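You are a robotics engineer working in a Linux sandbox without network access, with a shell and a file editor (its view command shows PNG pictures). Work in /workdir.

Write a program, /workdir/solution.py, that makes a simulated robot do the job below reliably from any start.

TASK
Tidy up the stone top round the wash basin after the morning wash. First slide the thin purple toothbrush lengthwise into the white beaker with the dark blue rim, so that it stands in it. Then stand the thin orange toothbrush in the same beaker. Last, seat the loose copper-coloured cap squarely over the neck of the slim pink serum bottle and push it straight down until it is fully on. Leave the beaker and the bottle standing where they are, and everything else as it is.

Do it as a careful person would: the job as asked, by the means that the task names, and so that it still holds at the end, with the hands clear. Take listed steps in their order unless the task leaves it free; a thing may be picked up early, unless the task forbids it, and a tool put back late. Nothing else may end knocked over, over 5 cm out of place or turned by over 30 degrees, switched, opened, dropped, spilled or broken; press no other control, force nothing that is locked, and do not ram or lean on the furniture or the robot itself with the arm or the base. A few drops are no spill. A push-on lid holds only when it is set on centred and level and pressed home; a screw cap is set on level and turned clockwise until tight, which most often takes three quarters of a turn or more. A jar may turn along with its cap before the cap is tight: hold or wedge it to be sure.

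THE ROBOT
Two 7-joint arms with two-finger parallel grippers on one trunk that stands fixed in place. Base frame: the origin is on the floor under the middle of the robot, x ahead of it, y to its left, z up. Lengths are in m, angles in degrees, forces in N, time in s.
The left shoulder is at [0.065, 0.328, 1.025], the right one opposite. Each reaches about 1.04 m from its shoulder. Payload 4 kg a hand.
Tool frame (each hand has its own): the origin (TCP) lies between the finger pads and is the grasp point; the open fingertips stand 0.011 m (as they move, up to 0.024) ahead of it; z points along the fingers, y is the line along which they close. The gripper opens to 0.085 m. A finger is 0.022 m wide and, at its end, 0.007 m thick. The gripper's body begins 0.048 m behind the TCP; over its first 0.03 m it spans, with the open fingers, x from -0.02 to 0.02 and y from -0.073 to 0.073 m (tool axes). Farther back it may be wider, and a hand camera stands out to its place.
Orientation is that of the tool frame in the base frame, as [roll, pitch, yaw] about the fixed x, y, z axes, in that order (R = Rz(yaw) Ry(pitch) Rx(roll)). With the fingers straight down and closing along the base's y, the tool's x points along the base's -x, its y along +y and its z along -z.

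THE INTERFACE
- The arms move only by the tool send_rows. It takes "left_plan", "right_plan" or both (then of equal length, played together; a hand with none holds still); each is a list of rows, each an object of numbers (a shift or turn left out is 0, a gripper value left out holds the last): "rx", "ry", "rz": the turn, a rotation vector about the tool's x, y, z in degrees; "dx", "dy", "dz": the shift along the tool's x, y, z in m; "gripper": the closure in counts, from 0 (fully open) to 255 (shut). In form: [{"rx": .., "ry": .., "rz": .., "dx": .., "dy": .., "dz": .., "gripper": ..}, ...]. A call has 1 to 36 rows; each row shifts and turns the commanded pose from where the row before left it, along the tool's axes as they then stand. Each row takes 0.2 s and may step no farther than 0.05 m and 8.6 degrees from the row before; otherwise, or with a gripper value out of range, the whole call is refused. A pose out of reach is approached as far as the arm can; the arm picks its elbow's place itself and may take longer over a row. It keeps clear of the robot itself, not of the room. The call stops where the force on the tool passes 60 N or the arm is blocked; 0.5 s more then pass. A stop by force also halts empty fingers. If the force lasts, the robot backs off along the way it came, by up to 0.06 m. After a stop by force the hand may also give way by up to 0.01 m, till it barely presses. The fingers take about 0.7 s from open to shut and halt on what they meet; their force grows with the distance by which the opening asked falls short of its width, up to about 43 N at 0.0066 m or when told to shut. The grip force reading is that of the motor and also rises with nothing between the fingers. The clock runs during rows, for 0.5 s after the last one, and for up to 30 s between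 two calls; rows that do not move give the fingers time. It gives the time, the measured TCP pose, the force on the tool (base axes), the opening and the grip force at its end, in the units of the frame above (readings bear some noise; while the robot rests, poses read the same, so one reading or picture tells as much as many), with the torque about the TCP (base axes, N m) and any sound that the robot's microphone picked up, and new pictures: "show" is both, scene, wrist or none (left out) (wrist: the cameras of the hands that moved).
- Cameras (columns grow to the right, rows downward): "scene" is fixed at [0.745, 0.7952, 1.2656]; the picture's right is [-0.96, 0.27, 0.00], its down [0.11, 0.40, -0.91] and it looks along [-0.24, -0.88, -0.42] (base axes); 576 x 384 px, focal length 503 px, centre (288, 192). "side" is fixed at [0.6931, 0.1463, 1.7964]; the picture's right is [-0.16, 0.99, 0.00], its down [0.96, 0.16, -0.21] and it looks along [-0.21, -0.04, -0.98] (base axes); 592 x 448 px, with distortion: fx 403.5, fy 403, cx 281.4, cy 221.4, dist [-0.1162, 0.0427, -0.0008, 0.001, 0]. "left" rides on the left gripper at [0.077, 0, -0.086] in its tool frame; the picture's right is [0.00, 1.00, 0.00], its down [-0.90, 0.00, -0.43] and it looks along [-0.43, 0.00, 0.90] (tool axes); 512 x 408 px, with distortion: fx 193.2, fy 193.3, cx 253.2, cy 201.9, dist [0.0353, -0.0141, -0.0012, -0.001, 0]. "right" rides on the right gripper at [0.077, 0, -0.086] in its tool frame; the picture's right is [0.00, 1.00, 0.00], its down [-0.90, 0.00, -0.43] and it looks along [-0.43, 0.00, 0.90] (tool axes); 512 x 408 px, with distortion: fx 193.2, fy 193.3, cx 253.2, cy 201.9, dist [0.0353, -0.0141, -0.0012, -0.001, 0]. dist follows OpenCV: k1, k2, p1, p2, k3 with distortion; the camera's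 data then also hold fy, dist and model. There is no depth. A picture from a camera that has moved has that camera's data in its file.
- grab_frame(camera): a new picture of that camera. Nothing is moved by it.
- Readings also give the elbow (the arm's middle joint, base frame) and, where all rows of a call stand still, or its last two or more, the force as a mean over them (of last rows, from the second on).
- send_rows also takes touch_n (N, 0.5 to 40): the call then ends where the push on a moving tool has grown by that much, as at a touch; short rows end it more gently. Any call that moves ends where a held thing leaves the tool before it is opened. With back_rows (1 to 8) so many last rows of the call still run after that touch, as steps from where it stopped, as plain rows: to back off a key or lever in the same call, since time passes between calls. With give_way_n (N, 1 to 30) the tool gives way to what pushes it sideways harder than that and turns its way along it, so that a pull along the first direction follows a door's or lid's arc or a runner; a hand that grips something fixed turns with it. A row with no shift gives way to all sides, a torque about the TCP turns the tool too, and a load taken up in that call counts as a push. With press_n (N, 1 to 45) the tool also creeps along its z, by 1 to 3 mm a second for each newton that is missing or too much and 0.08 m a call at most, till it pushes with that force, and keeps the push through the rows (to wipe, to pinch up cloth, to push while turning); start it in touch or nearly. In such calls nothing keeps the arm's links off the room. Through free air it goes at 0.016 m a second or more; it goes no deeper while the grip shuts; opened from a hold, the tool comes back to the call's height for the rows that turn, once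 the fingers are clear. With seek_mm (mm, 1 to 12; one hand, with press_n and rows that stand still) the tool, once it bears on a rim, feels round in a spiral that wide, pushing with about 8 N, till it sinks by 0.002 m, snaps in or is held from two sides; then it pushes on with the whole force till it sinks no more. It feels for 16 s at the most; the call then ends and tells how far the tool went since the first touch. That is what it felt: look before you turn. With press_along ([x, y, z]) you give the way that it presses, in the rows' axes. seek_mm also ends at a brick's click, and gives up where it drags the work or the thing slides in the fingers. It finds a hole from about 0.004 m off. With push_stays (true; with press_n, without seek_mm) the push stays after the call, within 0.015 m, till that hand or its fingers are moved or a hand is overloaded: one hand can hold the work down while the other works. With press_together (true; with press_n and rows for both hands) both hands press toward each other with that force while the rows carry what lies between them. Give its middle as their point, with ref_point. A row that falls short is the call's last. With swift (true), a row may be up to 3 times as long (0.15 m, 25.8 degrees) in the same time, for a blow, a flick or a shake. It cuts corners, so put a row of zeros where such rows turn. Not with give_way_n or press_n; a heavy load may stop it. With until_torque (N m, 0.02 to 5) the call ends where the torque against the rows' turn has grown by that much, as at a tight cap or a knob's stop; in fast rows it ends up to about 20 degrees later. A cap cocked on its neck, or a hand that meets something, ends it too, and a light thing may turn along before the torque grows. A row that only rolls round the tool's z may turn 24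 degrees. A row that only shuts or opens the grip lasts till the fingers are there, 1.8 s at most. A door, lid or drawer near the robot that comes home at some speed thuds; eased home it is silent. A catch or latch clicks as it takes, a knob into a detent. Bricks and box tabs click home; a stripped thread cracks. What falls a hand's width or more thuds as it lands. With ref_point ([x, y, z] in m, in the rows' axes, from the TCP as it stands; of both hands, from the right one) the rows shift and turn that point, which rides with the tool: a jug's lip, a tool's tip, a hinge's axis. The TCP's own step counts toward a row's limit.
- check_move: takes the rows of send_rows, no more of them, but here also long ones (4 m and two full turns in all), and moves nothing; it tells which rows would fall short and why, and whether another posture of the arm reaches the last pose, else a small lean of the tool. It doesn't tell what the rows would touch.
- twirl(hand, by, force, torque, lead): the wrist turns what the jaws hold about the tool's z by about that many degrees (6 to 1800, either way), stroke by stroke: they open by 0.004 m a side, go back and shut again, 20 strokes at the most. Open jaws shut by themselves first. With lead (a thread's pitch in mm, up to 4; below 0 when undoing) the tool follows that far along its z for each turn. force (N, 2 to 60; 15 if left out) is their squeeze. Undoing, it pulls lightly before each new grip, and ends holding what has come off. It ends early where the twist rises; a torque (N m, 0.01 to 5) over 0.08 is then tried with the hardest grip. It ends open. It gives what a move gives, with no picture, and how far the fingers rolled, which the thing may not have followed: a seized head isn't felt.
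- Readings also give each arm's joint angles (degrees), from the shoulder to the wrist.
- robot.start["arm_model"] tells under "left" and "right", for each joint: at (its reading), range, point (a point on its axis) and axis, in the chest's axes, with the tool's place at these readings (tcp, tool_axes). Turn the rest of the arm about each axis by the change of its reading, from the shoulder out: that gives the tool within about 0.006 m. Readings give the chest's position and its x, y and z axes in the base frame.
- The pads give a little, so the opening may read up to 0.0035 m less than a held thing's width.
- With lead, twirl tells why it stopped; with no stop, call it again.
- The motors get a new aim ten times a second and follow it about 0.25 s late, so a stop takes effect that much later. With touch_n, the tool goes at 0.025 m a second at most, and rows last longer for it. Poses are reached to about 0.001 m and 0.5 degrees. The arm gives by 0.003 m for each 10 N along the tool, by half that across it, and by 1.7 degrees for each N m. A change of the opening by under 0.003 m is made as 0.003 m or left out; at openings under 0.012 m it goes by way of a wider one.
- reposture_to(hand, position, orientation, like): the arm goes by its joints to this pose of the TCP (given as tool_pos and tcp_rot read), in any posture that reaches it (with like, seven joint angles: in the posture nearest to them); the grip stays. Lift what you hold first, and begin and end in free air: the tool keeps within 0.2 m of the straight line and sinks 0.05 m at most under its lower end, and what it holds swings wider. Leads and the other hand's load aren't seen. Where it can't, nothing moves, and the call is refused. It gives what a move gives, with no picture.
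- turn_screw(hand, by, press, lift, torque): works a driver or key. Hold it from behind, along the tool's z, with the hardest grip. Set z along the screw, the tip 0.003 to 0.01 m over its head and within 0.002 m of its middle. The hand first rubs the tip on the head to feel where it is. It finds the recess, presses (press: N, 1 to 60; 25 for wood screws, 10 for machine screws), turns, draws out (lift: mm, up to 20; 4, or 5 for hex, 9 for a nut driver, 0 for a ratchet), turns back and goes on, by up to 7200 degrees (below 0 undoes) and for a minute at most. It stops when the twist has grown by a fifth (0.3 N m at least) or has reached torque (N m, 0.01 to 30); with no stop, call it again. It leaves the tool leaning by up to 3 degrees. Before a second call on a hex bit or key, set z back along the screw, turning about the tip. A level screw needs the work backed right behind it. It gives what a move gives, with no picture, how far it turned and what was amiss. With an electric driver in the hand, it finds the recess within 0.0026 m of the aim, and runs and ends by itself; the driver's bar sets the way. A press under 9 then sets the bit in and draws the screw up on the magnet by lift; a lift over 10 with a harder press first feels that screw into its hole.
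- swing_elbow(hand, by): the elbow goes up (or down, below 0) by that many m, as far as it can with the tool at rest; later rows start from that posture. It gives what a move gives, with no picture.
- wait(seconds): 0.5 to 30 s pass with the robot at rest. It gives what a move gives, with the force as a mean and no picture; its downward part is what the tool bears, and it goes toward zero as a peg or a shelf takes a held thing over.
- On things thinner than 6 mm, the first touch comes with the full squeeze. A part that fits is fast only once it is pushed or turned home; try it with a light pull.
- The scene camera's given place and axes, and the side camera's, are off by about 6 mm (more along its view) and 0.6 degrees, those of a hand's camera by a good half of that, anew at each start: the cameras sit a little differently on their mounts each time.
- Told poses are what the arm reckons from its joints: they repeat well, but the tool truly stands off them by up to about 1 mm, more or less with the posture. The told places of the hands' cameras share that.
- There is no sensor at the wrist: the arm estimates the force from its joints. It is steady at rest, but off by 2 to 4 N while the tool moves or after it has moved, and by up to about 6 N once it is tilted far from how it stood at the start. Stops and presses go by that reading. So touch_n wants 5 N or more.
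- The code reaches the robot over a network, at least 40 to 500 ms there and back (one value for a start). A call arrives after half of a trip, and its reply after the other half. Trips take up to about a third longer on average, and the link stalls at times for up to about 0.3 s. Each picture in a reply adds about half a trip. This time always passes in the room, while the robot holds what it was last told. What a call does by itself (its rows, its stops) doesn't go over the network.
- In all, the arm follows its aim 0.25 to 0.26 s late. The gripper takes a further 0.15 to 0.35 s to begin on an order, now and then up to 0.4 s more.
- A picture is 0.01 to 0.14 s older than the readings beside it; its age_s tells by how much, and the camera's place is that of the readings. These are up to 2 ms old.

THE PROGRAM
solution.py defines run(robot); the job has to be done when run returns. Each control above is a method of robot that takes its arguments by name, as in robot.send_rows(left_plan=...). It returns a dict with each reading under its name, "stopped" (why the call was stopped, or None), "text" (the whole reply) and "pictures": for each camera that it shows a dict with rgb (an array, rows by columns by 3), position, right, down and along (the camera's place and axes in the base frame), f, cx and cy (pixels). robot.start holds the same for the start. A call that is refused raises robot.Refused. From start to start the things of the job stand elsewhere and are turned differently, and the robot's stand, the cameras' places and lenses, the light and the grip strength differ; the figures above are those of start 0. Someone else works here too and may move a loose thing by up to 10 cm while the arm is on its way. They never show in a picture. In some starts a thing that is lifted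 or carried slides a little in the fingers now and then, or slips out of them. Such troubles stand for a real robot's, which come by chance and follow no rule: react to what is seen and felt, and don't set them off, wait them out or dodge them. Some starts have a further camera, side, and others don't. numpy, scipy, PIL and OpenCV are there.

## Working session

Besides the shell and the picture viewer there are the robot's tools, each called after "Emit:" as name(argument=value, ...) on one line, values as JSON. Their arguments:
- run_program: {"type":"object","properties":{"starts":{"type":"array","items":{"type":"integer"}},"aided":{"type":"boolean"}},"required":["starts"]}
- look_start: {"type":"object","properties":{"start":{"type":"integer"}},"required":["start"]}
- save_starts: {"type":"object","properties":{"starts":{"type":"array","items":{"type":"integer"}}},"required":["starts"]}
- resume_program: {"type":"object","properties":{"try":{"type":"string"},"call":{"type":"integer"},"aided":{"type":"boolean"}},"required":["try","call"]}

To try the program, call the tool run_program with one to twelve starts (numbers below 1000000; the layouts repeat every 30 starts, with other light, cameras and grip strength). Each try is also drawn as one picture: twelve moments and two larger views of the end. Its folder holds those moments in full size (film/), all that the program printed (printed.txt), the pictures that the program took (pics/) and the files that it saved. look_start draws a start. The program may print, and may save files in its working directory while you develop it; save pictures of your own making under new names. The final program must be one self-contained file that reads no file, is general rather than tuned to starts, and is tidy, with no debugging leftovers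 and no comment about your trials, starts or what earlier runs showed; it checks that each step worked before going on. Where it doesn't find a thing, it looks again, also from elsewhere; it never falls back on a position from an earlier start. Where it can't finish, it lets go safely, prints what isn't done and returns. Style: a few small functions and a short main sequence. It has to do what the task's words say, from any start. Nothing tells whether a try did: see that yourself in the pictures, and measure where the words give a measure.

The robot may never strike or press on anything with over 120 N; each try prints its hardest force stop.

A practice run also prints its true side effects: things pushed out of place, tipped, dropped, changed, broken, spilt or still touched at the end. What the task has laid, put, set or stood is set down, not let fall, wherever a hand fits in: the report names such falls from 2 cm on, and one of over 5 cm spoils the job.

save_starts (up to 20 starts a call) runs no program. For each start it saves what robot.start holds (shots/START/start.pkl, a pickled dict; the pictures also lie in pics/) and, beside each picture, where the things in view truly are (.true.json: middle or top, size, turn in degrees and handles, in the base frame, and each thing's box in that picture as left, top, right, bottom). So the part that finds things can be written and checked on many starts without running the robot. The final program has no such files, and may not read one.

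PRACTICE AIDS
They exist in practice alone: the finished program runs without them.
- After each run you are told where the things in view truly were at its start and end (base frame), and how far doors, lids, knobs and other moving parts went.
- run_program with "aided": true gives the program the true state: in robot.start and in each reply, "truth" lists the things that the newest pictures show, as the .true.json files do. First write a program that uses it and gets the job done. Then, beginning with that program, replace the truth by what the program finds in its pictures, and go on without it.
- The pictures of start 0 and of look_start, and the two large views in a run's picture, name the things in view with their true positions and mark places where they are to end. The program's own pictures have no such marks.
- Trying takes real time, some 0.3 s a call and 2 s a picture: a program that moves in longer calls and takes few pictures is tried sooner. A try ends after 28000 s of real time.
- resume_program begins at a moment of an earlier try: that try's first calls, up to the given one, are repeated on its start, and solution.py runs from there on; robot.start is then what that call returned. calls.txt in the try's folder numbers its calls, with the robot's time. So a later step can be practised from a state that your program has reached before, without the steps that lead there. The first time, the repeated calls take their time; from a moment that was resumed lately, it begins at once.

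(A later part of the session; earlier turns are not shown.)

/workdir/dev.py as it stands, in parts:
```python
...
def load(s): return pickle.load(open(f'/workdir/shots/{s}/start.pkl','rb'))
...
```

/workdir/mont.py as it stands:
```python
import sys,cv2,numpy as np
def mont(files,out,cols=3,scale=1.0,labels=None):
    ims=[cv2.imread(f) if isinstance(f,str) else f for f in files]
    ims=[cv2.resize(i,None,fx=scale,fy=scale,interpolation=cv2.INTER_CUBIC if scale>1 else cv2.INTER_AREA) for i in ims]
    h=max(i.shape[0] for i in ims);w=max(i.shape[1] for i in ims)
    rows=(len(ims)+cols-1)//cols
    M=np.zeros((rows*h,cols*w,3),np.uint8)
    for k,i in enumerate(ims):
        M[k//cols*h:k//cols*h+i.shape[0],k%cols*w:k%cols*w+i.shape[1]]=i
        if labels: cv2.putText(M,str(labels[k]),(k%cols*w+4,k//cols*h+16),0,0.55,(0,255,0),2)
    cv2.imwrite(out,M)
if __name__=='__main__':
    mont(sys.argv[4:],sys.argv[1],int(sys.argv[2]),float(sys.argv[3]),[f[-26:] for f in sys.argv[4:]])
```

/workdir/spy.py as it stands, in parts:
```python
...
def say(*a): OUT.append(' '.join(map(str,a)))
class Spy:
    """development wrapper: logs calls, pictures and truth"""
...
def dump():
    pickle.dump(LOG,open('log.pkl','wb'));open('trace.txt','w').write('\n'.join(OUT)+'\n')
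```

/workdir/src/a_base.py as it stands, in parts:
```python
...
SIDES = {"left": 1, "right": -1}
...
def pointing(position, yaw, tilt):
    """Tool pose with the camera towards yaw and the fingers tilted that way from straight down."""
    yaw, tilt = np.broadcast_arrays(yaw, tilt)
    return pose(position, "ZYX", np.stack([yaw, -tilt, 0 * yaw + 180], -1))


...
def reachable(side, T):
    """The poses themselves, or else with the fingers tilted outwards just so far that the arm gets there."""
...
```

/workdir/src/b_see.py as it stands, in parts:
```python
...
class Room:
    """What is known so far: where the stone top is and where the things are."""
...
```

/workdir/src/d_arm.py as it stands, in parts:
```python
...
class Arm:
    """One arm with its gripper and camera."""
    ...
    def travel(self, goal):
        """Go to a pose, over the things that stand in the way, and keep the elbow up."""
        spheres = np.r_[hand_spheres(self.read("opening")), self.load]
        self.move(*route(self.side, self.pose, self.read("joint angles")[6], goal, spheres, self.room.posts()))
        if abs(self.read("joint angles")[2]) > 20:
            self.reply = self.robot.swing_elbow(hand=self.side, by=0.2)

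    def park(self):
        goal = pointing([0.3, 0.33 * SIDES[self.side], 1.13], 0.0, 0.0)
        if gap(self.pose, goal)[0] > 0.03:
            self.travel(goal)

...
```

Emit:
run_program(starts=[1,4,2], aided=true)

```text
start 1: the program ran to its end; ended at 160 s after 93 calls; force stops 0; side effects: none; picture: runs/006_start1/film.png
truly, at the start (base frame, m): toothbrush middle [0.54, -0.014, 0.812], turned -58.0 degrees; white beaker top [0.788, 0.286, 0.808], turned -64.0 degrees; toothbrush middle [0.597, -0.382, 0.812], turned -84.0 degrees; serum bottle middle [0.758, 0.125, 0.871], turned 165.0 degrees; serum cap middle [0.667, 0.25, 0.831], turned -90.0 degrees
truly, at the end (base frame, m): toothbrush middle [0.809, 0.288, 0.887], turned -3.0 degrees; white beaker top [0.791, 0.284, 0.808], turned -64.0 degrees; toothbrush middle [0.773, 0.265, 0.884], turned -156.0 degrees; serum bottle middle [0.758, 0.125, 0.871], turned 165.0 degrees; serum cap middle [0.758, 0.125, 0.937], turned -99.0 degrees; toothbrush beaker middle [0.791, 0.284, 0.857], turned -64.0 degrees; soap bar middle [1.01, 0.229, 0.824], turned -90.0 degrees; soap dish middle [1.01, 0.229, 0.825], turned -90.0 degrees; silicone soap mat middle [1.022, 0.225, 0.806], turned -86.0 degrees; basin tap lever middle [0.989, -0.133, 0.9], turned to -0.0 degrees (shut 0.0, open 25.0)
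truly, parts that move: switch box cover turns from 0 (shut) to 120 (open) degrees: -0 at the start, -0 to -0 on the way, -0 at the end; basin tap lever turns from 0 (shut) to 25 (open) degrees: -0 at the start, -0 to -0 on the way, -0 at the end; vanity left door turns from 0 (shut) to 100 (open) degrees: 0 at the start, 0 to 0 on the way, 0 at the end; shampoo pump slides from 0 (shut) to 14 (open) mm: -0 at the start, -0 to -0 on the way, -0 at the end; cream cleaner bottle lid turns from 0 (shut) to 150 (open) degrees: -0 at the start, -0 to -0 on the way, -0 at the end

start 4: the program ran to its end; ended at 87 s after 47 calls; force stops 0; side effects: none; picture: runs/006_start4/film.png
truly, at the start (base frame, m): toothbrush middle [0.535, 0.054, 0.812], turned 83.0 degrees; white beaker top [0.848, 0.203, 0.808], turned 121.0 degrees; toothbrush middle [0.621, -0.503, 0.812], turned -98.0 degrees; serum bottle middle [0.708, 0.234, 0.871], turned 72.0 degrees; serum cap middle [0.69, 0.17, 0.831], turned -90.0 degrees; toothbrush beaker middle [0.848, 0.203, 0.857], turned 121.0 degrees
truly, at the end (base frame, m): toothbrush middle [0.865, 0.199, 0.887], turned -13.0 degrees; white beaker top [0.848, 0.203, 0.808], turned 121.0 degrees; toothbrush middle [0.633, -0.508, 0.809], turned -99.0 degrees; serum bottle middle [0.708, 0.234, 0.871], turned 72.0 degrees; face mask sachet middle [0.572, -0.628, 0.878], turned 180.0 degrees; face mask sachet middle [0.575, -0.637, 0.879], turned 180.0 degrees; eye drop box middle [0.71, -0.577, 0.835], turned -65.0 degrees; small perfume cap middle [0.752, -0.542, 0.858], turned -70.0 degrees; hair oil bottle middle [0.732, -0.623, 0.884], turned -80.0 degrees; small perfume bottle middle [0.752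, -0.542, 0.834], turned -70.0 degrees; hair oil cap middle [0.732, -0.623, 0.954], turned -80.0 degrees; make-up sponge middle [0.792, -0.589, 0.893]; face cream jar lid middle [0.798, -0.602, 0.866], turned -60.0 degrees; face cream jar middle [0.798, -0.602, 0.838], turned -60.0 degrees; round perfume cap middle [0.828, -0.522, 0.863], turned -90.0 degrees; round perfume bottle middle [0.828, -0.522, 0.835], turned -90.0 degrees
truly, parts that move: vanity left door turns from 0 (shut) to 100 (open) degrees: 0 at the start, 0 to 0 on the way, 0 at the end; basin tap lever turns from 0 (shut) to 25 (open) degrees: -0 at the start, -0 to -0 on the way, -0 at the end
GAVE UP stopped in row 3 (right hand): the arm was blocked (forearm on something outside); the commanded pose is now the measured one

start 2: the program ran to its end; ended at 173 s after 97 calls; force stops 0; side effects: none; picture: runs/006_start2/film.png
truly, at the start (base frame, m): toothbrush middle [0.452, 0.435, 0.812], turned -47.0 degrees; white beaker top [0.493, 0.784, 0.808], turned 165.0 degrees; toothbrush middle [0.561, 0.274, 0.812], turned 133.0 degrees; serum bottle middle [0.417, 0.607, 0.871], turned -23.0 degrees; serum cap middle [0.368, 0.678, 0.831], turned -45.0 degrees; toothbrush beaker middle [0.493, 0.784, 0.857], turned 165.0 degrees
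truly, at the end (base frame, m): toothbrush middle [0.511, 0.804, 0.889], turned 33.0 degrees; white beaker top [0.489, 0.805, 0.808], turned 147.0 degrees; toothbrush middle [0.462, 0.78, 0.895], turned -118.0 degrees; serum bottle middle [0.417, 0.607, 0.871], turned -23.0 degrees; serum cap middle [0.417, 0.607, 0.937], turned -5.0 degrees; toothbrush beaker middle [0.489, 0.805, 0.857], turned 147.0 degrees
truly, parts that move: basin tap lever turns from 0 (shut) to 25 (open) degrees: -0 at the start, -0 to -0 on the way, -0 at the end; vanity left door turns from 0 (shut) to 100 (open) degrees: 0 at the start, 0 to 0 on the way, 0 at the end
```

```bash
cd /workdir; cut -c1-200 runs/006_start4/trace.txt; echo; cut -c1-190 runs/006_start2/trace.txt
```

```text
  #1 7.5 send_ l [0.3001, 0.3303, 1.1313] F[1.1, -0.6, 0.2] op0.0851 q[-18, -10, -14, 99, -2, 90, 4]  
  #2 15.0 send_ r [0.4811, -0.2025, 1.1344] F[-2.5, 3.5, -1.7] op0.0851 q[9, -3, -19, 103, 23, 52, -45]  
  #4 18.8 send_ r [0.5125, 0.0961, 1.134] F[-1.6, 0.7, -2.5] op0.0851 q[44, 32, -26, 59, 47, 81, -75]  
  #5 20.1 swing r [0.5124, 0.0959, 1.1341] F[-1.6, 0.8, -2.0] op0.0851 q[49, 30, -16, 60, 41, 78, -73]  
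PLAN purple left 0.6 False
  #7 25.6 send_ r [0.3003, -0.3298, 1.1301] F[-2.1, 2.9, 1.5] op0.0851 q[8, -10, 6, 100, 1, 90, -1]  
  #8 26.9 send_ l [0.3001, 0.3302, 1.1312] F[-0.2, -0.6, -0.3] op0.0359 q[-18, -10, -14, 99, -2, 90, 4]  
  #9 31.4 send_ l [0.5414, 0.0996, 0.8995] F[0.6, -0.3, 1.0] op0.0359 q[17, 38, -14, 80, 10, 62, -116]  
  #11 35.2 send_ l [0.5405, 0.0999, 0.8292] F[0.6, -1.5, 0.9] op0.0359 q[17, 43, -14, 85, 12, 52, -118]  
  #13 36.8 send_ l [0.5406, 0.1, 0.8293] F[0.5, -1.3, 1.3] op0.0101 q[17, 43, -14, 85, 12, 52, -118]  
INHAND shut purple 36.8 [-46.3  -0.   17.3] -0.0
  #15 38.6 send_ l [0.5401, 0.0999, 0.8992] F[0.6, 0.2, -0.8] op0.0101 q[17, 38, -14, 80, 10, 62, -116]  
INHAND up purple 38.6 [-46.3  -0.5  17.2] -0.0
  #17 43.8 send_ l [0.8665, 0.1849, 1.0933] F[-1.0, -1.7, -0.7] op0.0101 q[32, 43, 19, 79, 109, 25, -125]  
INHAND over purple 43.8 [-47.7   0.9  18. ] -3.1
tail off [-0.004  0.004  0.   ]
  #21 45.6 send_ l [0.8627, 0.1882, 1.0733] F[-0.4, -0.6, 1.5] op0.0101 q[31, 43, 17, 82, 117, 27, -132]  
  #22 50.0 send_ l [0.8455, 0.1855, 0.9823] F[-1.3, -1.5, 0.2] op0.0101 q[29, 50, 12, 88, 129, 38, -147]  
INHAND in purple 50.0 [-47.7   0.5  18.1] -3.2
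  #25 55.1 send_ l [0.8458, 0.1859, 0.9477] F[-0.7, -1.7, 2.1] op0.0101 q[28, 53, 10, 88, 131, 40, -150] stopped in row 21 (left hand): the force on the tool changed by as much as was asked; the comma
INHAND down purple 55.1 [-48.    0.9  18.2] -2.8
touched True {'name': 'toothbrush', 'centre': [0.85, 0.193, 0.897], 'size': [0.18, 0.011, 0.016], 'yaw': -21.0, 'tilt': 76, 'foot_top_z': [0.808, 0.986], 't': 55.1}
  #27 56.5 send_ l [0.8459, 0.1848, 0.9471] F[0.0, -1.4, 1.2] op0.0359 q[28, 53, 11, 88, 131, 40, -149]  
  #28 58.1 send_ l [0.7978, 0.1762, 0.9797] F[-0.7, -1.4, -0.6] op0.0359 q[31, 47, 9, 97, 129, 43, -148]  
  #30 62.5 send_ l [0.7632, 0.216, 1.067] F[-0.3, -1.0, 0.0] op0.0359 q[-4, 43, -35, 49, 29, 68, -14]  
  #31 64.2 swing l [0.7631, 0.216, 1.0671] F[0.1, -0.1, -0.2] op0.0359 q[4, 40, -12, 50, 10, 65, -5]  
STAND {'name': 'toothbrush', 'centre': [0.865, 0.199, 0.887], 'size': [0.18, 0.011, 0.016], 'yaw': -13.0, 'tilt': 55, 'foot_top_z': [0.808, 0.965], 't': 64.2} [-0.033  0.008  0.009] plan [-0.018 -0.00
PLAN orange right 3.4 False
  #34 70.1 send_ l [0.2993, 0.3309, 1.1296] F[0.1, -1.1, 0.6] op0.0359 q[-10, -10, -7, 100, -1, 90, 3]  
  #35 71.7 send_ r [0.3004, -0.3296, 1.13] F[-2.0, 0.7, 1.0] op0.0365 q[8, -10, 6, 100, 1, 90, -1]  
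  #36 76.3 send_ r [0.6149, -0.5488, 0.8977] F[-0.8, 2.1, -1.1] op0.0365 q[-19, 45, 5, 65, -4, 69, 106]  
  #38 79.9 send_ r [0.6148, -0.5484, 0.8292] F[-1.7, 1.8, 1.7] op0.0365 q[-18, 50, 6, 69, -6, 60, 107]  
  #40 81.7 send_ r [0.6149, -0.5485, 0.8295] F[-2.7, 1.4, 0.1] op0.0101 q[-18, 50, 6, 69, -6, 61, 107]  
INHAND shut orange 81.7 [45.9 -0.2 17.6] -0.1
  #42 83.1 send_ r [0.6138, -0.5481, 0.8988] F[-1.2, 1.7, 0.2] op0.0 q[-18, 45, 6, 65, -4, 69, 106] stopped in row 4 (right hand): the held thing left the tool; the commanded pose is now the measured 
SETBACK stopped in row 4 (right hand): the held thing left the tool; the commanded pose is now the measured one
{'name': 'toothbrush', 'centre': [0.633, -0.508, 0.809], 'size': [0.18, 0.011, 0.016], 'yaw': -99.0, 'tilt': 90, 'foot_top_z': [0.803, 0.815], 't': 83.1}
PLAN orange right 3.4 False
  #46 85.5 send_ r [0.6139, -0.548, 0.8985] F[-1.0, 1.7, 0.8] op0.0359 q[-18, 45, 6, 65, -4, 69, 106]  
  #47 87.3 send_ r [0.6083, -0.5385, 0.8977] F[-1.8, 1.3, -0.7] op0.0359 q[-17, 44, 6, 67, -5, 68, 105] stopped in row 3 (right hand): the arm was blocked (forearm on something outside); the commanded

  #1 7.7 send_ r [0.2995, -0.3301, 1.1304] F[1.0, 0.5, -0.8] op0.0853 q[29, -12, 22, 100, 4, 90, -7]  
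  #2 8.7 swing r [0.2996, -0.3301, 1.1303] F[1.0, 0.5, -0.8] op0.0853 q[29, -12, 22, 100, 4, 90, -7]  
  #3 14.9 send_ l [0.513, 0.1849, 1.1342] F[-0.6, -0.3, -0.8] op0.0853 q[20, 13, -23, 86, 40, 77, -86]  
  #4 16.0 swing l [0.5129, 0.1851, 1.1343] F[-0.7, -0.2, -0.7] op0.0853 q[20, 13, -23, 86, 40, 77, -86]  
  #6 20.2 send_ l [0.337, 0.4284, 1.1332] F[-0.9, 0.8, 0.3] op0.0853 q[7, -25, 2, 118, 26, 61, -48]  
PLAN purple left 0.3 False
  #8 22.8 send_ l [0.3371, 0.4283, 1.1332] F[-0.9, 0.9, 0.3] op0.036 q[7, -25, 2, 118, 26, 61, -48]  
  #9 27.2 send_ l [0.4839, 0.4015, 0.8996] F[0.9, -0.9, 0.9] op0.036 q[0, 25, 15, 103, -8, 52, 65]  
CHANGE purple [-0.078 -0.01   0.   ] yaw -47.0 -46.0 tilt 0 t 27.2 31.4 purple_low
  #11 31.4 send_ l [0.483, 0.4017, 0.8286] F[-0.2, 0.4, 0.1] op0.036 q[0, 33, 14, 107, -11, 40, 67]  
  #13 33.6 send_ l [0.4837, 0.4005, 0.8987] F[-0.6, 0.3, 1.7] op0.036 q[1, 26, 15, 102, -8, 52, 64]  
PLAN purple left 0.3 False
  #15 35.4 send_ l [0.4836, 0.4006, 0.8985] F[-0.6, 0.2, 1.7] op0.036 q[1, 26, 15, 102, -8, 52, 64]  
  #16 37.3 send_ l [0.4058, 0.3924, 0.8988] F[-0.1, 0.2, 0.4] op0.036 q[2, 17, 15, 117, -6, 46, 64]  
  #18 41.6 send_ l [0.4067, 0.3922, 0.8285] F[-0.5, 0.2, 0.6] op0.036 q[0, 26, 14, 122, -12, 32, 68]  
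  #20 43.6 send_ l [0.4066, 0.3921, 0.8285] F[-0.9, 0.0, 0.7] op0.01 q[0, 26, 14, 122, -12, 32, 68]  
INHAND shut purple 43.6 [-45.6  -0.1  16.4] 0.1
  #22 45.9 send_ l [0.4055, 0.3927, 0.8983] F[0.1, -1.4, -0.5] op0.01 q[3, 17, 17, 117, -7, 46, 64]  
INHAND up purple 45.9 [-45.1   0.1  16.3] 0.0
  #24 53.3 send_ l [0.4868, 0.8082, 1.0925] F[-0.2, -1.4, 0.5] op0.01 q[-1, 32, 64, 123, 26, -44, -53]  
  #25 55.5 swing l [0.4867, 0.8083, 1.0925] F[-0.4, -1.9, 0.4] op0.01 q[-24, 22, 29, 122, 9, -38, -25]  
INHAND over purple 55.5 [-45.2  -0.3  16.8] -2.3
tail off [ 0.002 -0.003  0.   ]
  #29 58.3 send_ l [0.4885, 0.8059, 1.0728] F[-0.9, 0.0, -0.4] op0.01 q[-24, 24, 29, 123, 8, -42, -25]  
  #30 62.9 send_ l [0.4774, 0.7932, 0.9833] F[-0.8, -0.8, -0.2] op0.01 q[-27, 38, 27, 130, 4, -61, -26]  
INHAND in purple 62.9 [-45.3  -0.2  15.7] -2.3
  #33 69.3 send_ l [0.477, 0.7937, 0.9444] F[-0.4, -0.3, -0.6] op0.01 q[-28, 45, 25, 131, 3, -69, -27] stopped in row 23 (left hand): the force on the tool changed by as much as was asked; t
INHAND down purple 69.3 [-45.2  -0.1  16.3] -1.3
touched True {'name': 'toothbrush', 'centre': [0.485, 0.793, 0.897], 'size': [0.18, 0.011, 0.016], 'yaw': 79.0, 'tilt': 75, 'foot_top_z': [0.808, 0.986], 't': 69.3}
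  #35 71.3 send_ l [0.4771, 0.7937, 0.9444] F[-0.2, -0.4, -1.2] op0.036 q[-28, 45, 25, 131, 3, -69, -27]  
  #36 73.1 send_ l [0.445, 0.7571, 0.9766] F[-0.2, -0.5, -1.0] op0.036 q[-27, 37, 26, 139, 4, -70, -25]  
  #38 77.6 send_ l [0.4442, 0.7318, 1.0738] F[-1.8, 0.4, -0.4] op0.036 q[-60, 20, -20, 80, 10, 59, -7]  
  #39 78.7 swing l [0.4442, 0.7318, 1.0737] F[-1.7, 0.3, -0.4] op0.036 q[-60, 20, -20, 80, 10, 59, -7]  
STAND {'name': 'toothbrush', 'centre': [0.494, 0.803, 0.887], 'size': [0.18, 0.011, 0.016], 'yaw': 75.0, 'tilt': 55, 'foot_top_z': [0.808, 0.965], 't': 78.7} [-0.012 -0.031  0.009] plan [-0.
PLAN orange left 1.6 False
  #42 80.9 send_ l [0.4442, 0.7318, 1.0737] F[-1.7, 0.4, -0.5] op0.036 q[-60, 20, -20, 80, 10, 59, -7]  
  #43 85.9 send_ l [0.526, 0.3099, 0.9026] F[-0.1, -0.3, 0.4] op0.036 q[-15, 25, -13, 105, -9, 40, -122]  
  #45 90.2 send_ l [0.5269, 0.3117, 0.8312] F[-1.0, -0.5, 0.2] op0.036 q[-14, 33, -12, 110, -10, 28, -119]  
  #47 92.2 send_ l [0.5267, 0.3116, 0.831] F[-0.5, 0.3, -0.6] op0.01 q[-14, 33, -12, 110, -10, 28, -119]  
INHAND shut orange 92.2 [-44.3  -0.7  31.4] -14.9
  #49 94.5 send_ l [0.5257, 0.3119, 0.9006] F[0.7, -1.1, 0.4] op0.01 q[-15, 25, -13, 105, -9, 40, -122]  
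INHAND up orange 94.5 [-44.5   0.6  31.2] -15.0
  #51 102.0 send_ l [0.482, 0.7368, 1.0909] F[-0.3, -2.3, -0.1] op0.01 q[-88, 25, -37, 128, 29, -46, 15]  
  #52 103.2 swing l [0.4819, 0.7368, 1.0907] F[-0.1, -2.2, -0.9] op0.01 q[-85, 24, -32, 129, 31, -47, 12]  
INHAND over orange 103.2 [-45.7   0.2  31.2] -9.3
tail off [-0.004  0.032  0.   ]
  #56 106.3 send_ l [0.4779, 0.7692, 1.0707] F[-0.7, -0.7, 0.7] op0.01 q[-86, 30, -31, 125, 35, -48, 13]  
CHANGE purple [0.011 0.006 0.001] yaw 75.0 43.0 tilt 58 t 106.3 110.8 orange_over
CHANGE beaker [-0.004  0.017  0.   ] yaw 165.0 148.0 tilt None t 106.3 110.8 orange_over
  #57 110.8 send_ l [0.4842, 0.7849, 0.9806] F[0.9, -0.8, 0.7] op0.01 q[-81, 44, -25, 125, 33, -59, 24]  
INHAND in orange 110.8 [-44.8  -0.2  30.6] -9.0
CHANGE purple [ 0.005 -0.005  0.001] yaw 43.0 34.0 tilt 61 t 110.8 117.2 orange_in
CHANGE beaker [0.    0.003 0.   ] yaw 148.0 147.0 tilt None t 110.8 117.2 orange_in
  #60 117.2 send_ l [0.4838, 0.785, 0.9437] F[-0.3, -2.3, 0.2] op0.01 q[-80, 51, -23, 125, 33, -64, 28] stopped in row 23 (left hand): the force on the tool changed by as much as was asked; 
INHAND down orange 117.2 [-44.8   0.3  30.8] -8.7
touched True {'name': 'toothbrush', 'centre': [0.498, 0.807, 0.896], 'size': [0.18, 0.011, 0.016], 'yaw': -81.0, 'tilt': 95, 'foot_top_z': [0.807, 0.984], 't': 117.2}
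  #62 119.0 send_ l [0.4838, 0.7849, 0.9436] F[0.1, -2.1, -1.6] op0.036 q[-80, 50, -23, 125, 33, -64, 27]  
  #63 120.8 send_ l [0.4401, 0.761, 0.9722] F[0.1, -0.9, -0.6] op0.036 q[-85, 44, -23, 132, 38, -65, 26]  
  #65 125.4 send_ l [0.4432, 0.7334, 1.0735] F[0.3, -0.5, -0.9] op0.036 q[-81, 29, -58, 79, 33, 65, -24]  
  #66 127.6 swing l [0.4432, 0.7332, 1.0734] F[-0.4, -1.4, 0.5] op0.036 q[-62, 21, -23, 80, 11, 59, -8]  
STAND {'name': 'toothbrush', 'centre': [0.462, 0.78, 0.895], 'size': [0.18, 0.011, 0.016], 'yaw': -118.0, 'tilt': 106, 'foot_top_z': [0.806, 0.984], 't': 127.6} [-0.043 -0.027  0.004] plan [
PLAN cap left 0.1 10
  #69 130.2 send_ l [0.4432, 0.7333, 1.0732] F[-0.5, -1.5, 0.6] op0.0648 q[-62, 21, -23, 80, 11, 59, -8]  
  #70 133.6 send_ l [0.3682, 0.6776, 0.9172] F[0.4, 0.1, 0.2] op0.0648 q[-77, 28, -33, 100, 10, 48, 41]  
  #71 135.0 swing l [0.3684, 0.6775, 0.917] F[-0.7, -0.7, -0.1] op0.0648 q[-71, 27, -24, 100, 4, 47, 46]  
  #73 139.2 send_ l [0.368, 0.6777, 0.8464] F[-0.1, -0.2, 1.1] op0.0648 q[-69, 33, -22, 105, 7, 36, 45]  
  #75 141.8 send_ l [0.3682, 0.6775, 0.8473] F[0.0, 0.0, 1.1] op0.0435 q[-69, 33, -22, 105, 7, 36, 45]  
INHAND shut cap 141.8 [-2.9 -0.5 15. ] 0
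  #77 144.0 send_ l [0.3683, 0.6779, 0.917] F[-1.0, -0.3, 0.4] op0.0435 q[-71, 27, -24, 100, 4, 48, 47]  
INHAND up cap 144.0 [-2.1 -0.1 15.9] 0
  #79 147.9 send_ l [0.4089, 0.5552, 1.0125] F[-1.5, 0.2, -0.1] op0.0435 q[-48, 11, -19, 102, 6, 57, -13]  
INHAND a cap 147.9 [-2.  -0.5 15.4] 0
  #81 150.1 send_ l [0.3637, 0.6077, 1.0114] F[0.2, -2.4, 0.5] op0.0435 q[-56, 10, -16, 103, 3, 56, -1]  
  #83 152.2 send_ l [0.3789, 0.575, 0.9975] F[0.4, 0.7, -0.4] op0.0435 q[-52, 10, -17, 106, 4, 54, -6]  
  #85 154.5 send_ l [0.4167, 0.6076, 0.9899] F[-0.5, -0.8, -0.3] op0.0435 q[-52, 17, -19, 99, 7, 54, -9]  
INHAND over cap 154.5 [-2.3 -0.1 15.7] 0
{'name': 'serum cap', 'centre': [0.417, 0.608, 0.974], 'size': [0.044, 0.044, 0.055], 'yaw': -5.0, 'tilt': 0, 'foot_top_z': [0.947, 1.002], 't': 154.5} {'name': 'serum bottle', 'centre': [0.
  #88 160.7 send_ l [0.4176, 0.608, 0.9539] F[-1.5, -0.9, 0.6] op0.0435 q[-51, 19, -18, 102, 8, 49, -10] stopped in row 22 (left hand): the force on the tool changed by as much as was asked;
{'name': 'serum cap', 'centre': [0.418, 0.608, 0.938], 'size': [0.044, 0.044, 0.055], 'yaw': -5.0, 'tilt': 1, 'foot_top_z': [0.91, 0.966], 't': 160.7}
  #90 163.3 send_ l [0.4182, 0.6078, 0.9528] F[-3.6, -2.0, 14.5] op0.0435 q[-51, 19, -17, 102, 9, 48, -10]  snap
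SNAP 15 snap 30.3
INHAND pressed cap 163.3 [-2.7 -0.3 15.6] 0
  #92 166.0 send_ l [0.4182, 0.6079, 0.9529] F[-1.3, -1.1, 5.8] op0.0435 q[-51, 19, -17, 102, 8, 49, -10]  
  #93 168.0 send_ l [0.4182, 0.6081, 0.9529] F[-0.2, -0.5, 0.3] op0.0655 q[-51, 19, -17, 102, 8, 49, -10]  
  #94 170.2 send_ l [0.417, 0.6075, 1.0201] F[-1.1, 0.0, 0.1] op0.0655 q[-51, 15, -18, 95, 6, 60, -7]  
  #95 172.2 send_ l [0.3665, 0.5678, 1.061] F[0.2, 0.1, -0.1] op0.0655 q[-56, -2, -17, 109, 0, 52, 1]  
END {'name': 'serum cap', 'centre': [0.417, 0.607, 0.937], 'size': [0.044, 0.044, 0.055], 'yaw': -5.0, 'tilt': 0, 'foot_top_z': [0.909, 0.964], 't': 172.2} {'name': 'serum bottle', 'centre':
```

View /workdir/runs/006_start4/film.png

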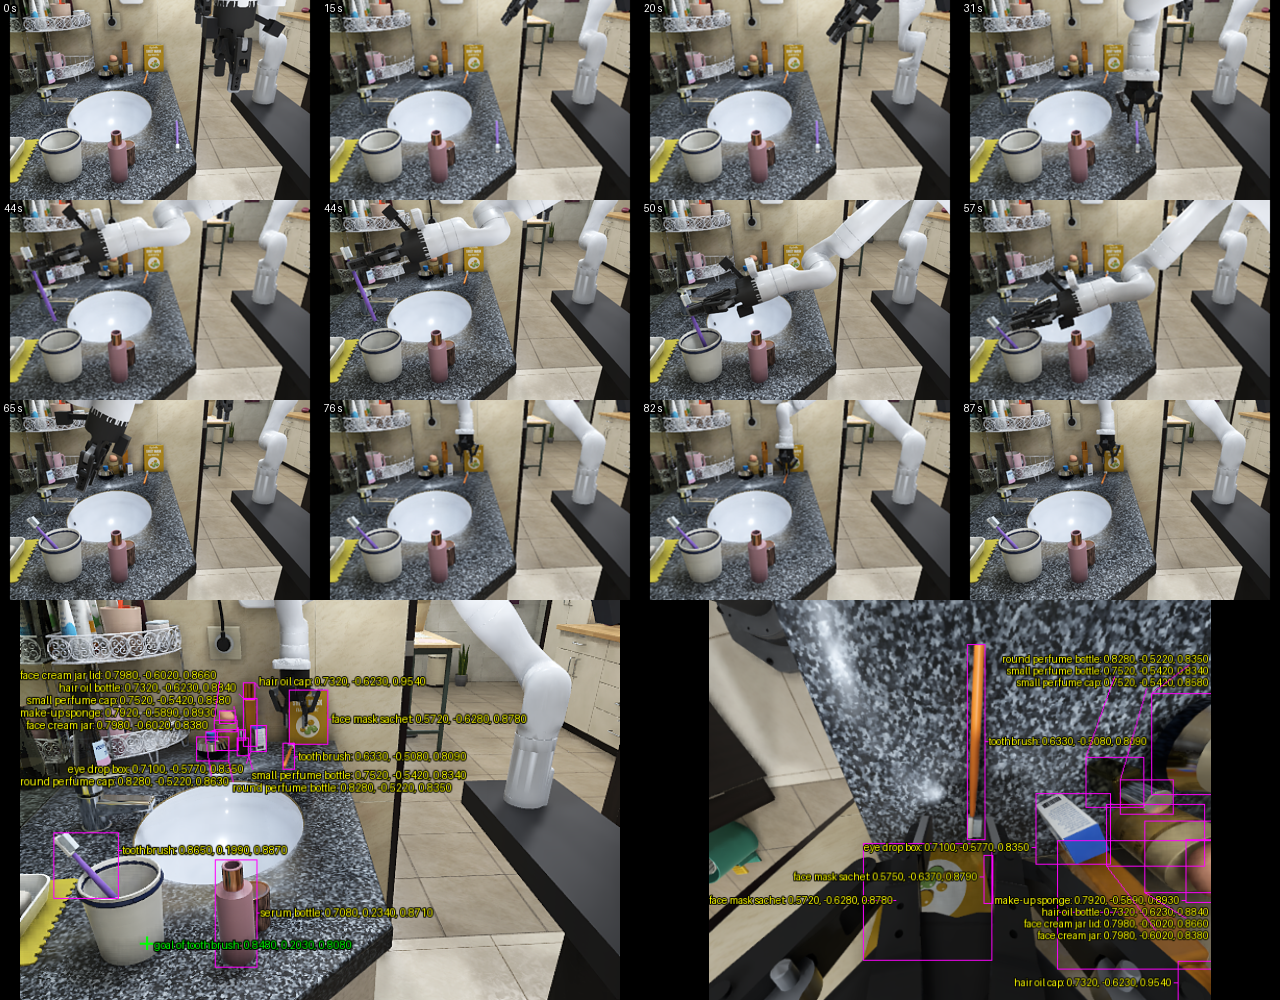

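```bash
cd /workdir && cat > exp_main.py <<'EOF'
def run(robot):
    robot=Spy(robot)
    try:
        room=Room();arms={s:Arm(robot,s,room) for s in SIDES}
        arms['left'].park()
        a=arms['right']
        for p,yaw,tilt in (((0.62,-0.12,1.22),-80.,85.),((0.45,-0.3,1.22),-35.,85.)):
            a.travel(reachable('right',pointing(p,yaw,tilt)))
            r=robot.grab_frame(camera='right')
            for t in r['truth']:
                if 'towel' in t['name'] or 'switch' in t['name'] or 'ring' in t['name'] or 'hook' in t['name']: say(t)
    finally: dump()
EOF
cat src/a_base.py src/b_see.py src/c_plan.py src/d_arm.py spy.py exp_main.py > solution.py
```

```text
(no output)
```

Emit:
run_program(starts=[4], aided=true)

```text
start 4: the program ran to its end; ended at 25 s after 7 calls; force stops 0; side effects: none; picture: runs/007_start4/film.png
truly, at the start (base frame, m): toothbrush middle [0.535, 0.054, 0.812], turned 83.0 degrees; white beaker top [0.848, 0.203, 0.808], turned 121.0 degrees; toothbrush middle [0.621, -0.503, 0.812], turned -98.0 degrees; serum bottle middle [0.708, 0.234, 0.871], turned 72.0 degrees; serum cap middle [0.69, 0.17, 0.831], turned -90.0 degrees; toothbrush beaker middle [0.848, 0.203, 0.857], turned 121.0 degrees
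truly, at the end (base frame, m): toothbrush middle [0.535, 0.054, 0.812], turned 83.0 degrees; white beaker top [0.848, 0.203, 0.808], turned 121.0 degrees; toothbrush middle [0.621, -0.503, 0.812], turned -98.0 degrees; serum bottle middle [0.708, 0.234, 0.871], turned 72.0 degrees; face towel middle [0.675, -0.504, 1.428], its own corners [[0.567, -0.592, 1.338], [0.788, -0.43, 1.352], [0.778, -0.426, 1.303], [0.567, -0.585, 1.317]], 9% lying open; switch box cover middle [0.685, -0.604, 1.219], turned to -0.0 degrees (shut 0.0, open 120.0); lowest towel arm middle [0.627, -0.541, 1.522], turned to 37.0 degrees (shut 0.0, open 170.0)
truly, parts that move: switch box cover turns from 0 (shut) to 120 (open) degrees: -0 at the start, -0 to -0 on the way, -0 at the end; lowest towel arm turns from 0 (shut) to 170 (open) degrees: 37 at the start, 37 to 37 on the way, 37 at the end
```

```bash
cd /workdir && cat runs/007_start4/trace.txt | cut -c1-400; ls runs/007_start4/pics; python3 mont.py tmp/a.png 2 1.2 runs/007_start4/pics/*right.png
```

```text
  #1 7.3 send_ l [0.3003, 0.3297, 1.1317] F[0.3, -1.5, -1.0] op0.0851 q[-18, -10, -14, 99, -2, 90, 4]  
  #2 15.1 send_ r [0.5544, -0.1349, 1.1892] F[-0.9, 1.4, 0.3] op0.0851 q[52, 40, 16, 44, 42, 109, -56]  
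  #3 19.9 send_ r [0.6201, -0.1195, 1.2194] F[-2.7, 0.5, -1.3] op0.0851 q[56, 58, 40, 28, 46, 107, -154]  
  #4 21.1 swing r [0.62, -0.1199, 1.2196] F[-2.4, 1.8, -0.8] op0.0851 q[53, 57, 28, 28, 56, 110, -156]  
{'name': 'face towel', 'centre': [0.675, -0.504, 1.428], 'corners': [[0.79, -0.431, 1.516], [0.782, -0.412, 1.497], [0.563, -0.577, 1.512], [0.566, -0.595, 1.368]], 'top_z': 1.533, 'own_corners': [[0.567, -0.592, 1.338], [0.788, -0.43, 1.352], [0.778, -0.426, 1.303], [0.567, -0.585, 1.317]], 'lies_open': 0.09}
  #6 25.2 send_ r [0.4499, -0.2998, 1.2195] F[-2.5, 2.7, -3.6] op0.0851 q[73, 0, 17, 129, 85, 87, -129]  
{'name': 'face towel', 'centre': [0.675, -0.504, 1.428], 'corners': [[0.79, -0.431, 1.516], [0.782, -0.412, 1.497], [0.563, -0.577, 1.512], [0.566, -0.595, 1.368]], 'top_z': 1.533, 'own_corners': [[0.567, -0.592, 1.338], [0.788, -0.43, 1.352], [0.778, -0.426, 1.303], [0.567, -0.585, 1.317]], 'lies_open': 0.09}
{'name': 'switch box cover', 'centre': [0.685, -0.604, 1.219], 'handles': [[0.685, -0.599, 1.167]], 'moves': 'turns', 'axis': [1.0, 0.0, 0.0], 'pivot': [0.685, -0.618, 1.273], 'now': -0.0, 'shut_open': [0.0, 120.0]}
{'name': 'lowest towel arm', 'centre': [0.627, -0.541, 1.522], 'handles': [[0.669, -0.51, 1.522]], 'moves': 'turns', 'axis': [0.0, 0.0, 1.0], 'pivot': [0.525, -0.618, 1.522], 'now': 37.0, 'shut_open': [0.0, 170.0]}
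000_left.json
000_left.png
000_right.json
000_right.png
000_scene.json
000_scene.png
000_side.json
000_side.png
008_right.json
008_right.png
010_right.json
010_right.png
```

View /workdir/tmp/a.png

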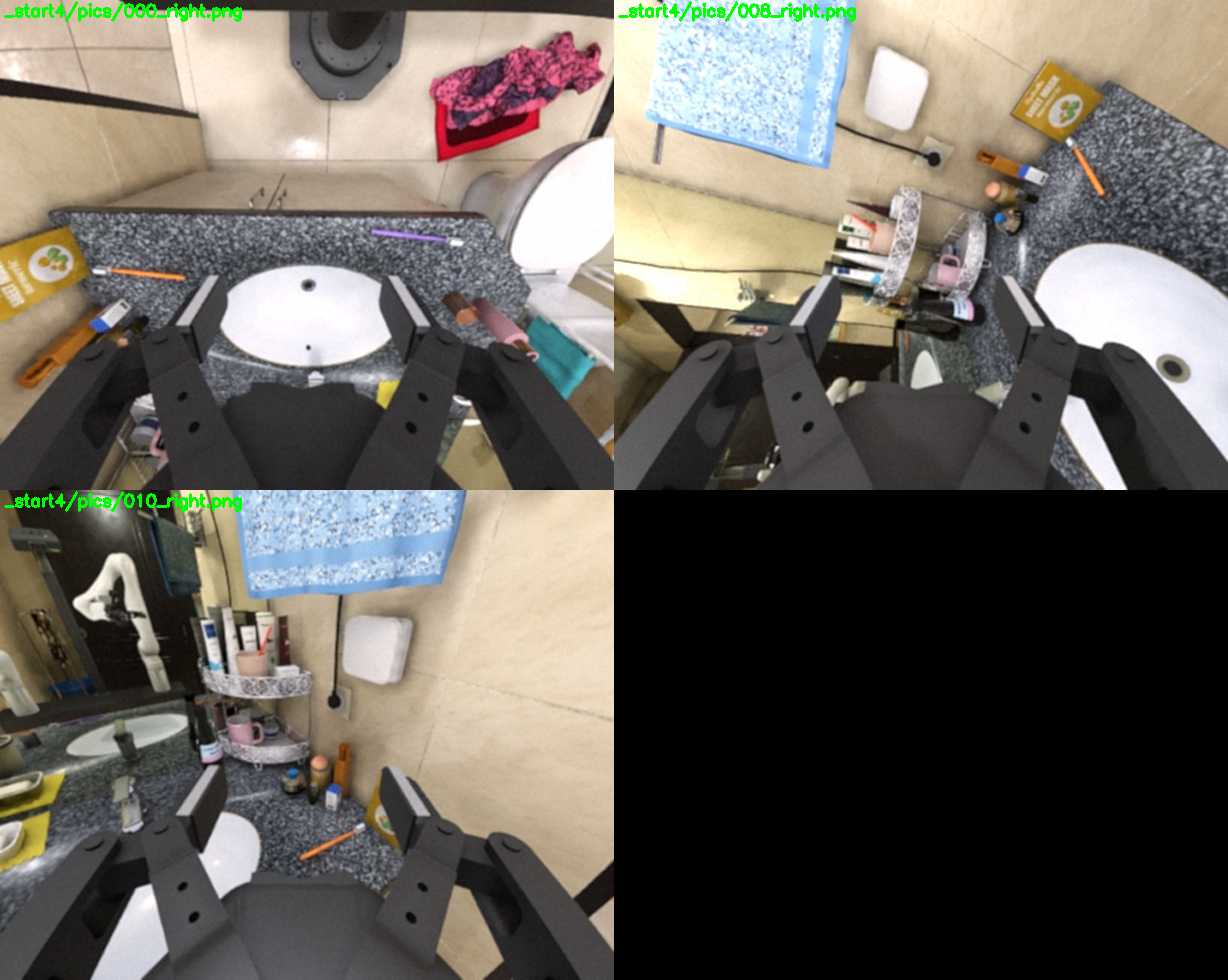

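```bash
cd /workdir
cat >> dev.py <<'EOF'
def log(run):
    L=pickle.load(open(f'/workdir/runs/{run}/log.pkl','rb'))
    for e in L: e['pic']['rgb']=cv2.imdecode(e['pic']['rgb'],1)
    return L
def show(run,tags,cams=('left','right'),cols=3,scale=1,out='tmp/a.png'):
    L=[e for r in run.split() for e in log(r) if e['tag'] in tags.split() and e['cam'] in cams]
    mont([e['pic']['rgb'][...,::-1].copy() for e in L],out,cols,scale,[e['tag'] for e in L])
EOF
python3 -c "
import dev;dev.show('006_start1 006_start2','cap_low cap_at cap_shut neck_a neck_c capped',cols=4,scale=0.8)"
```

```text
(no output)
```

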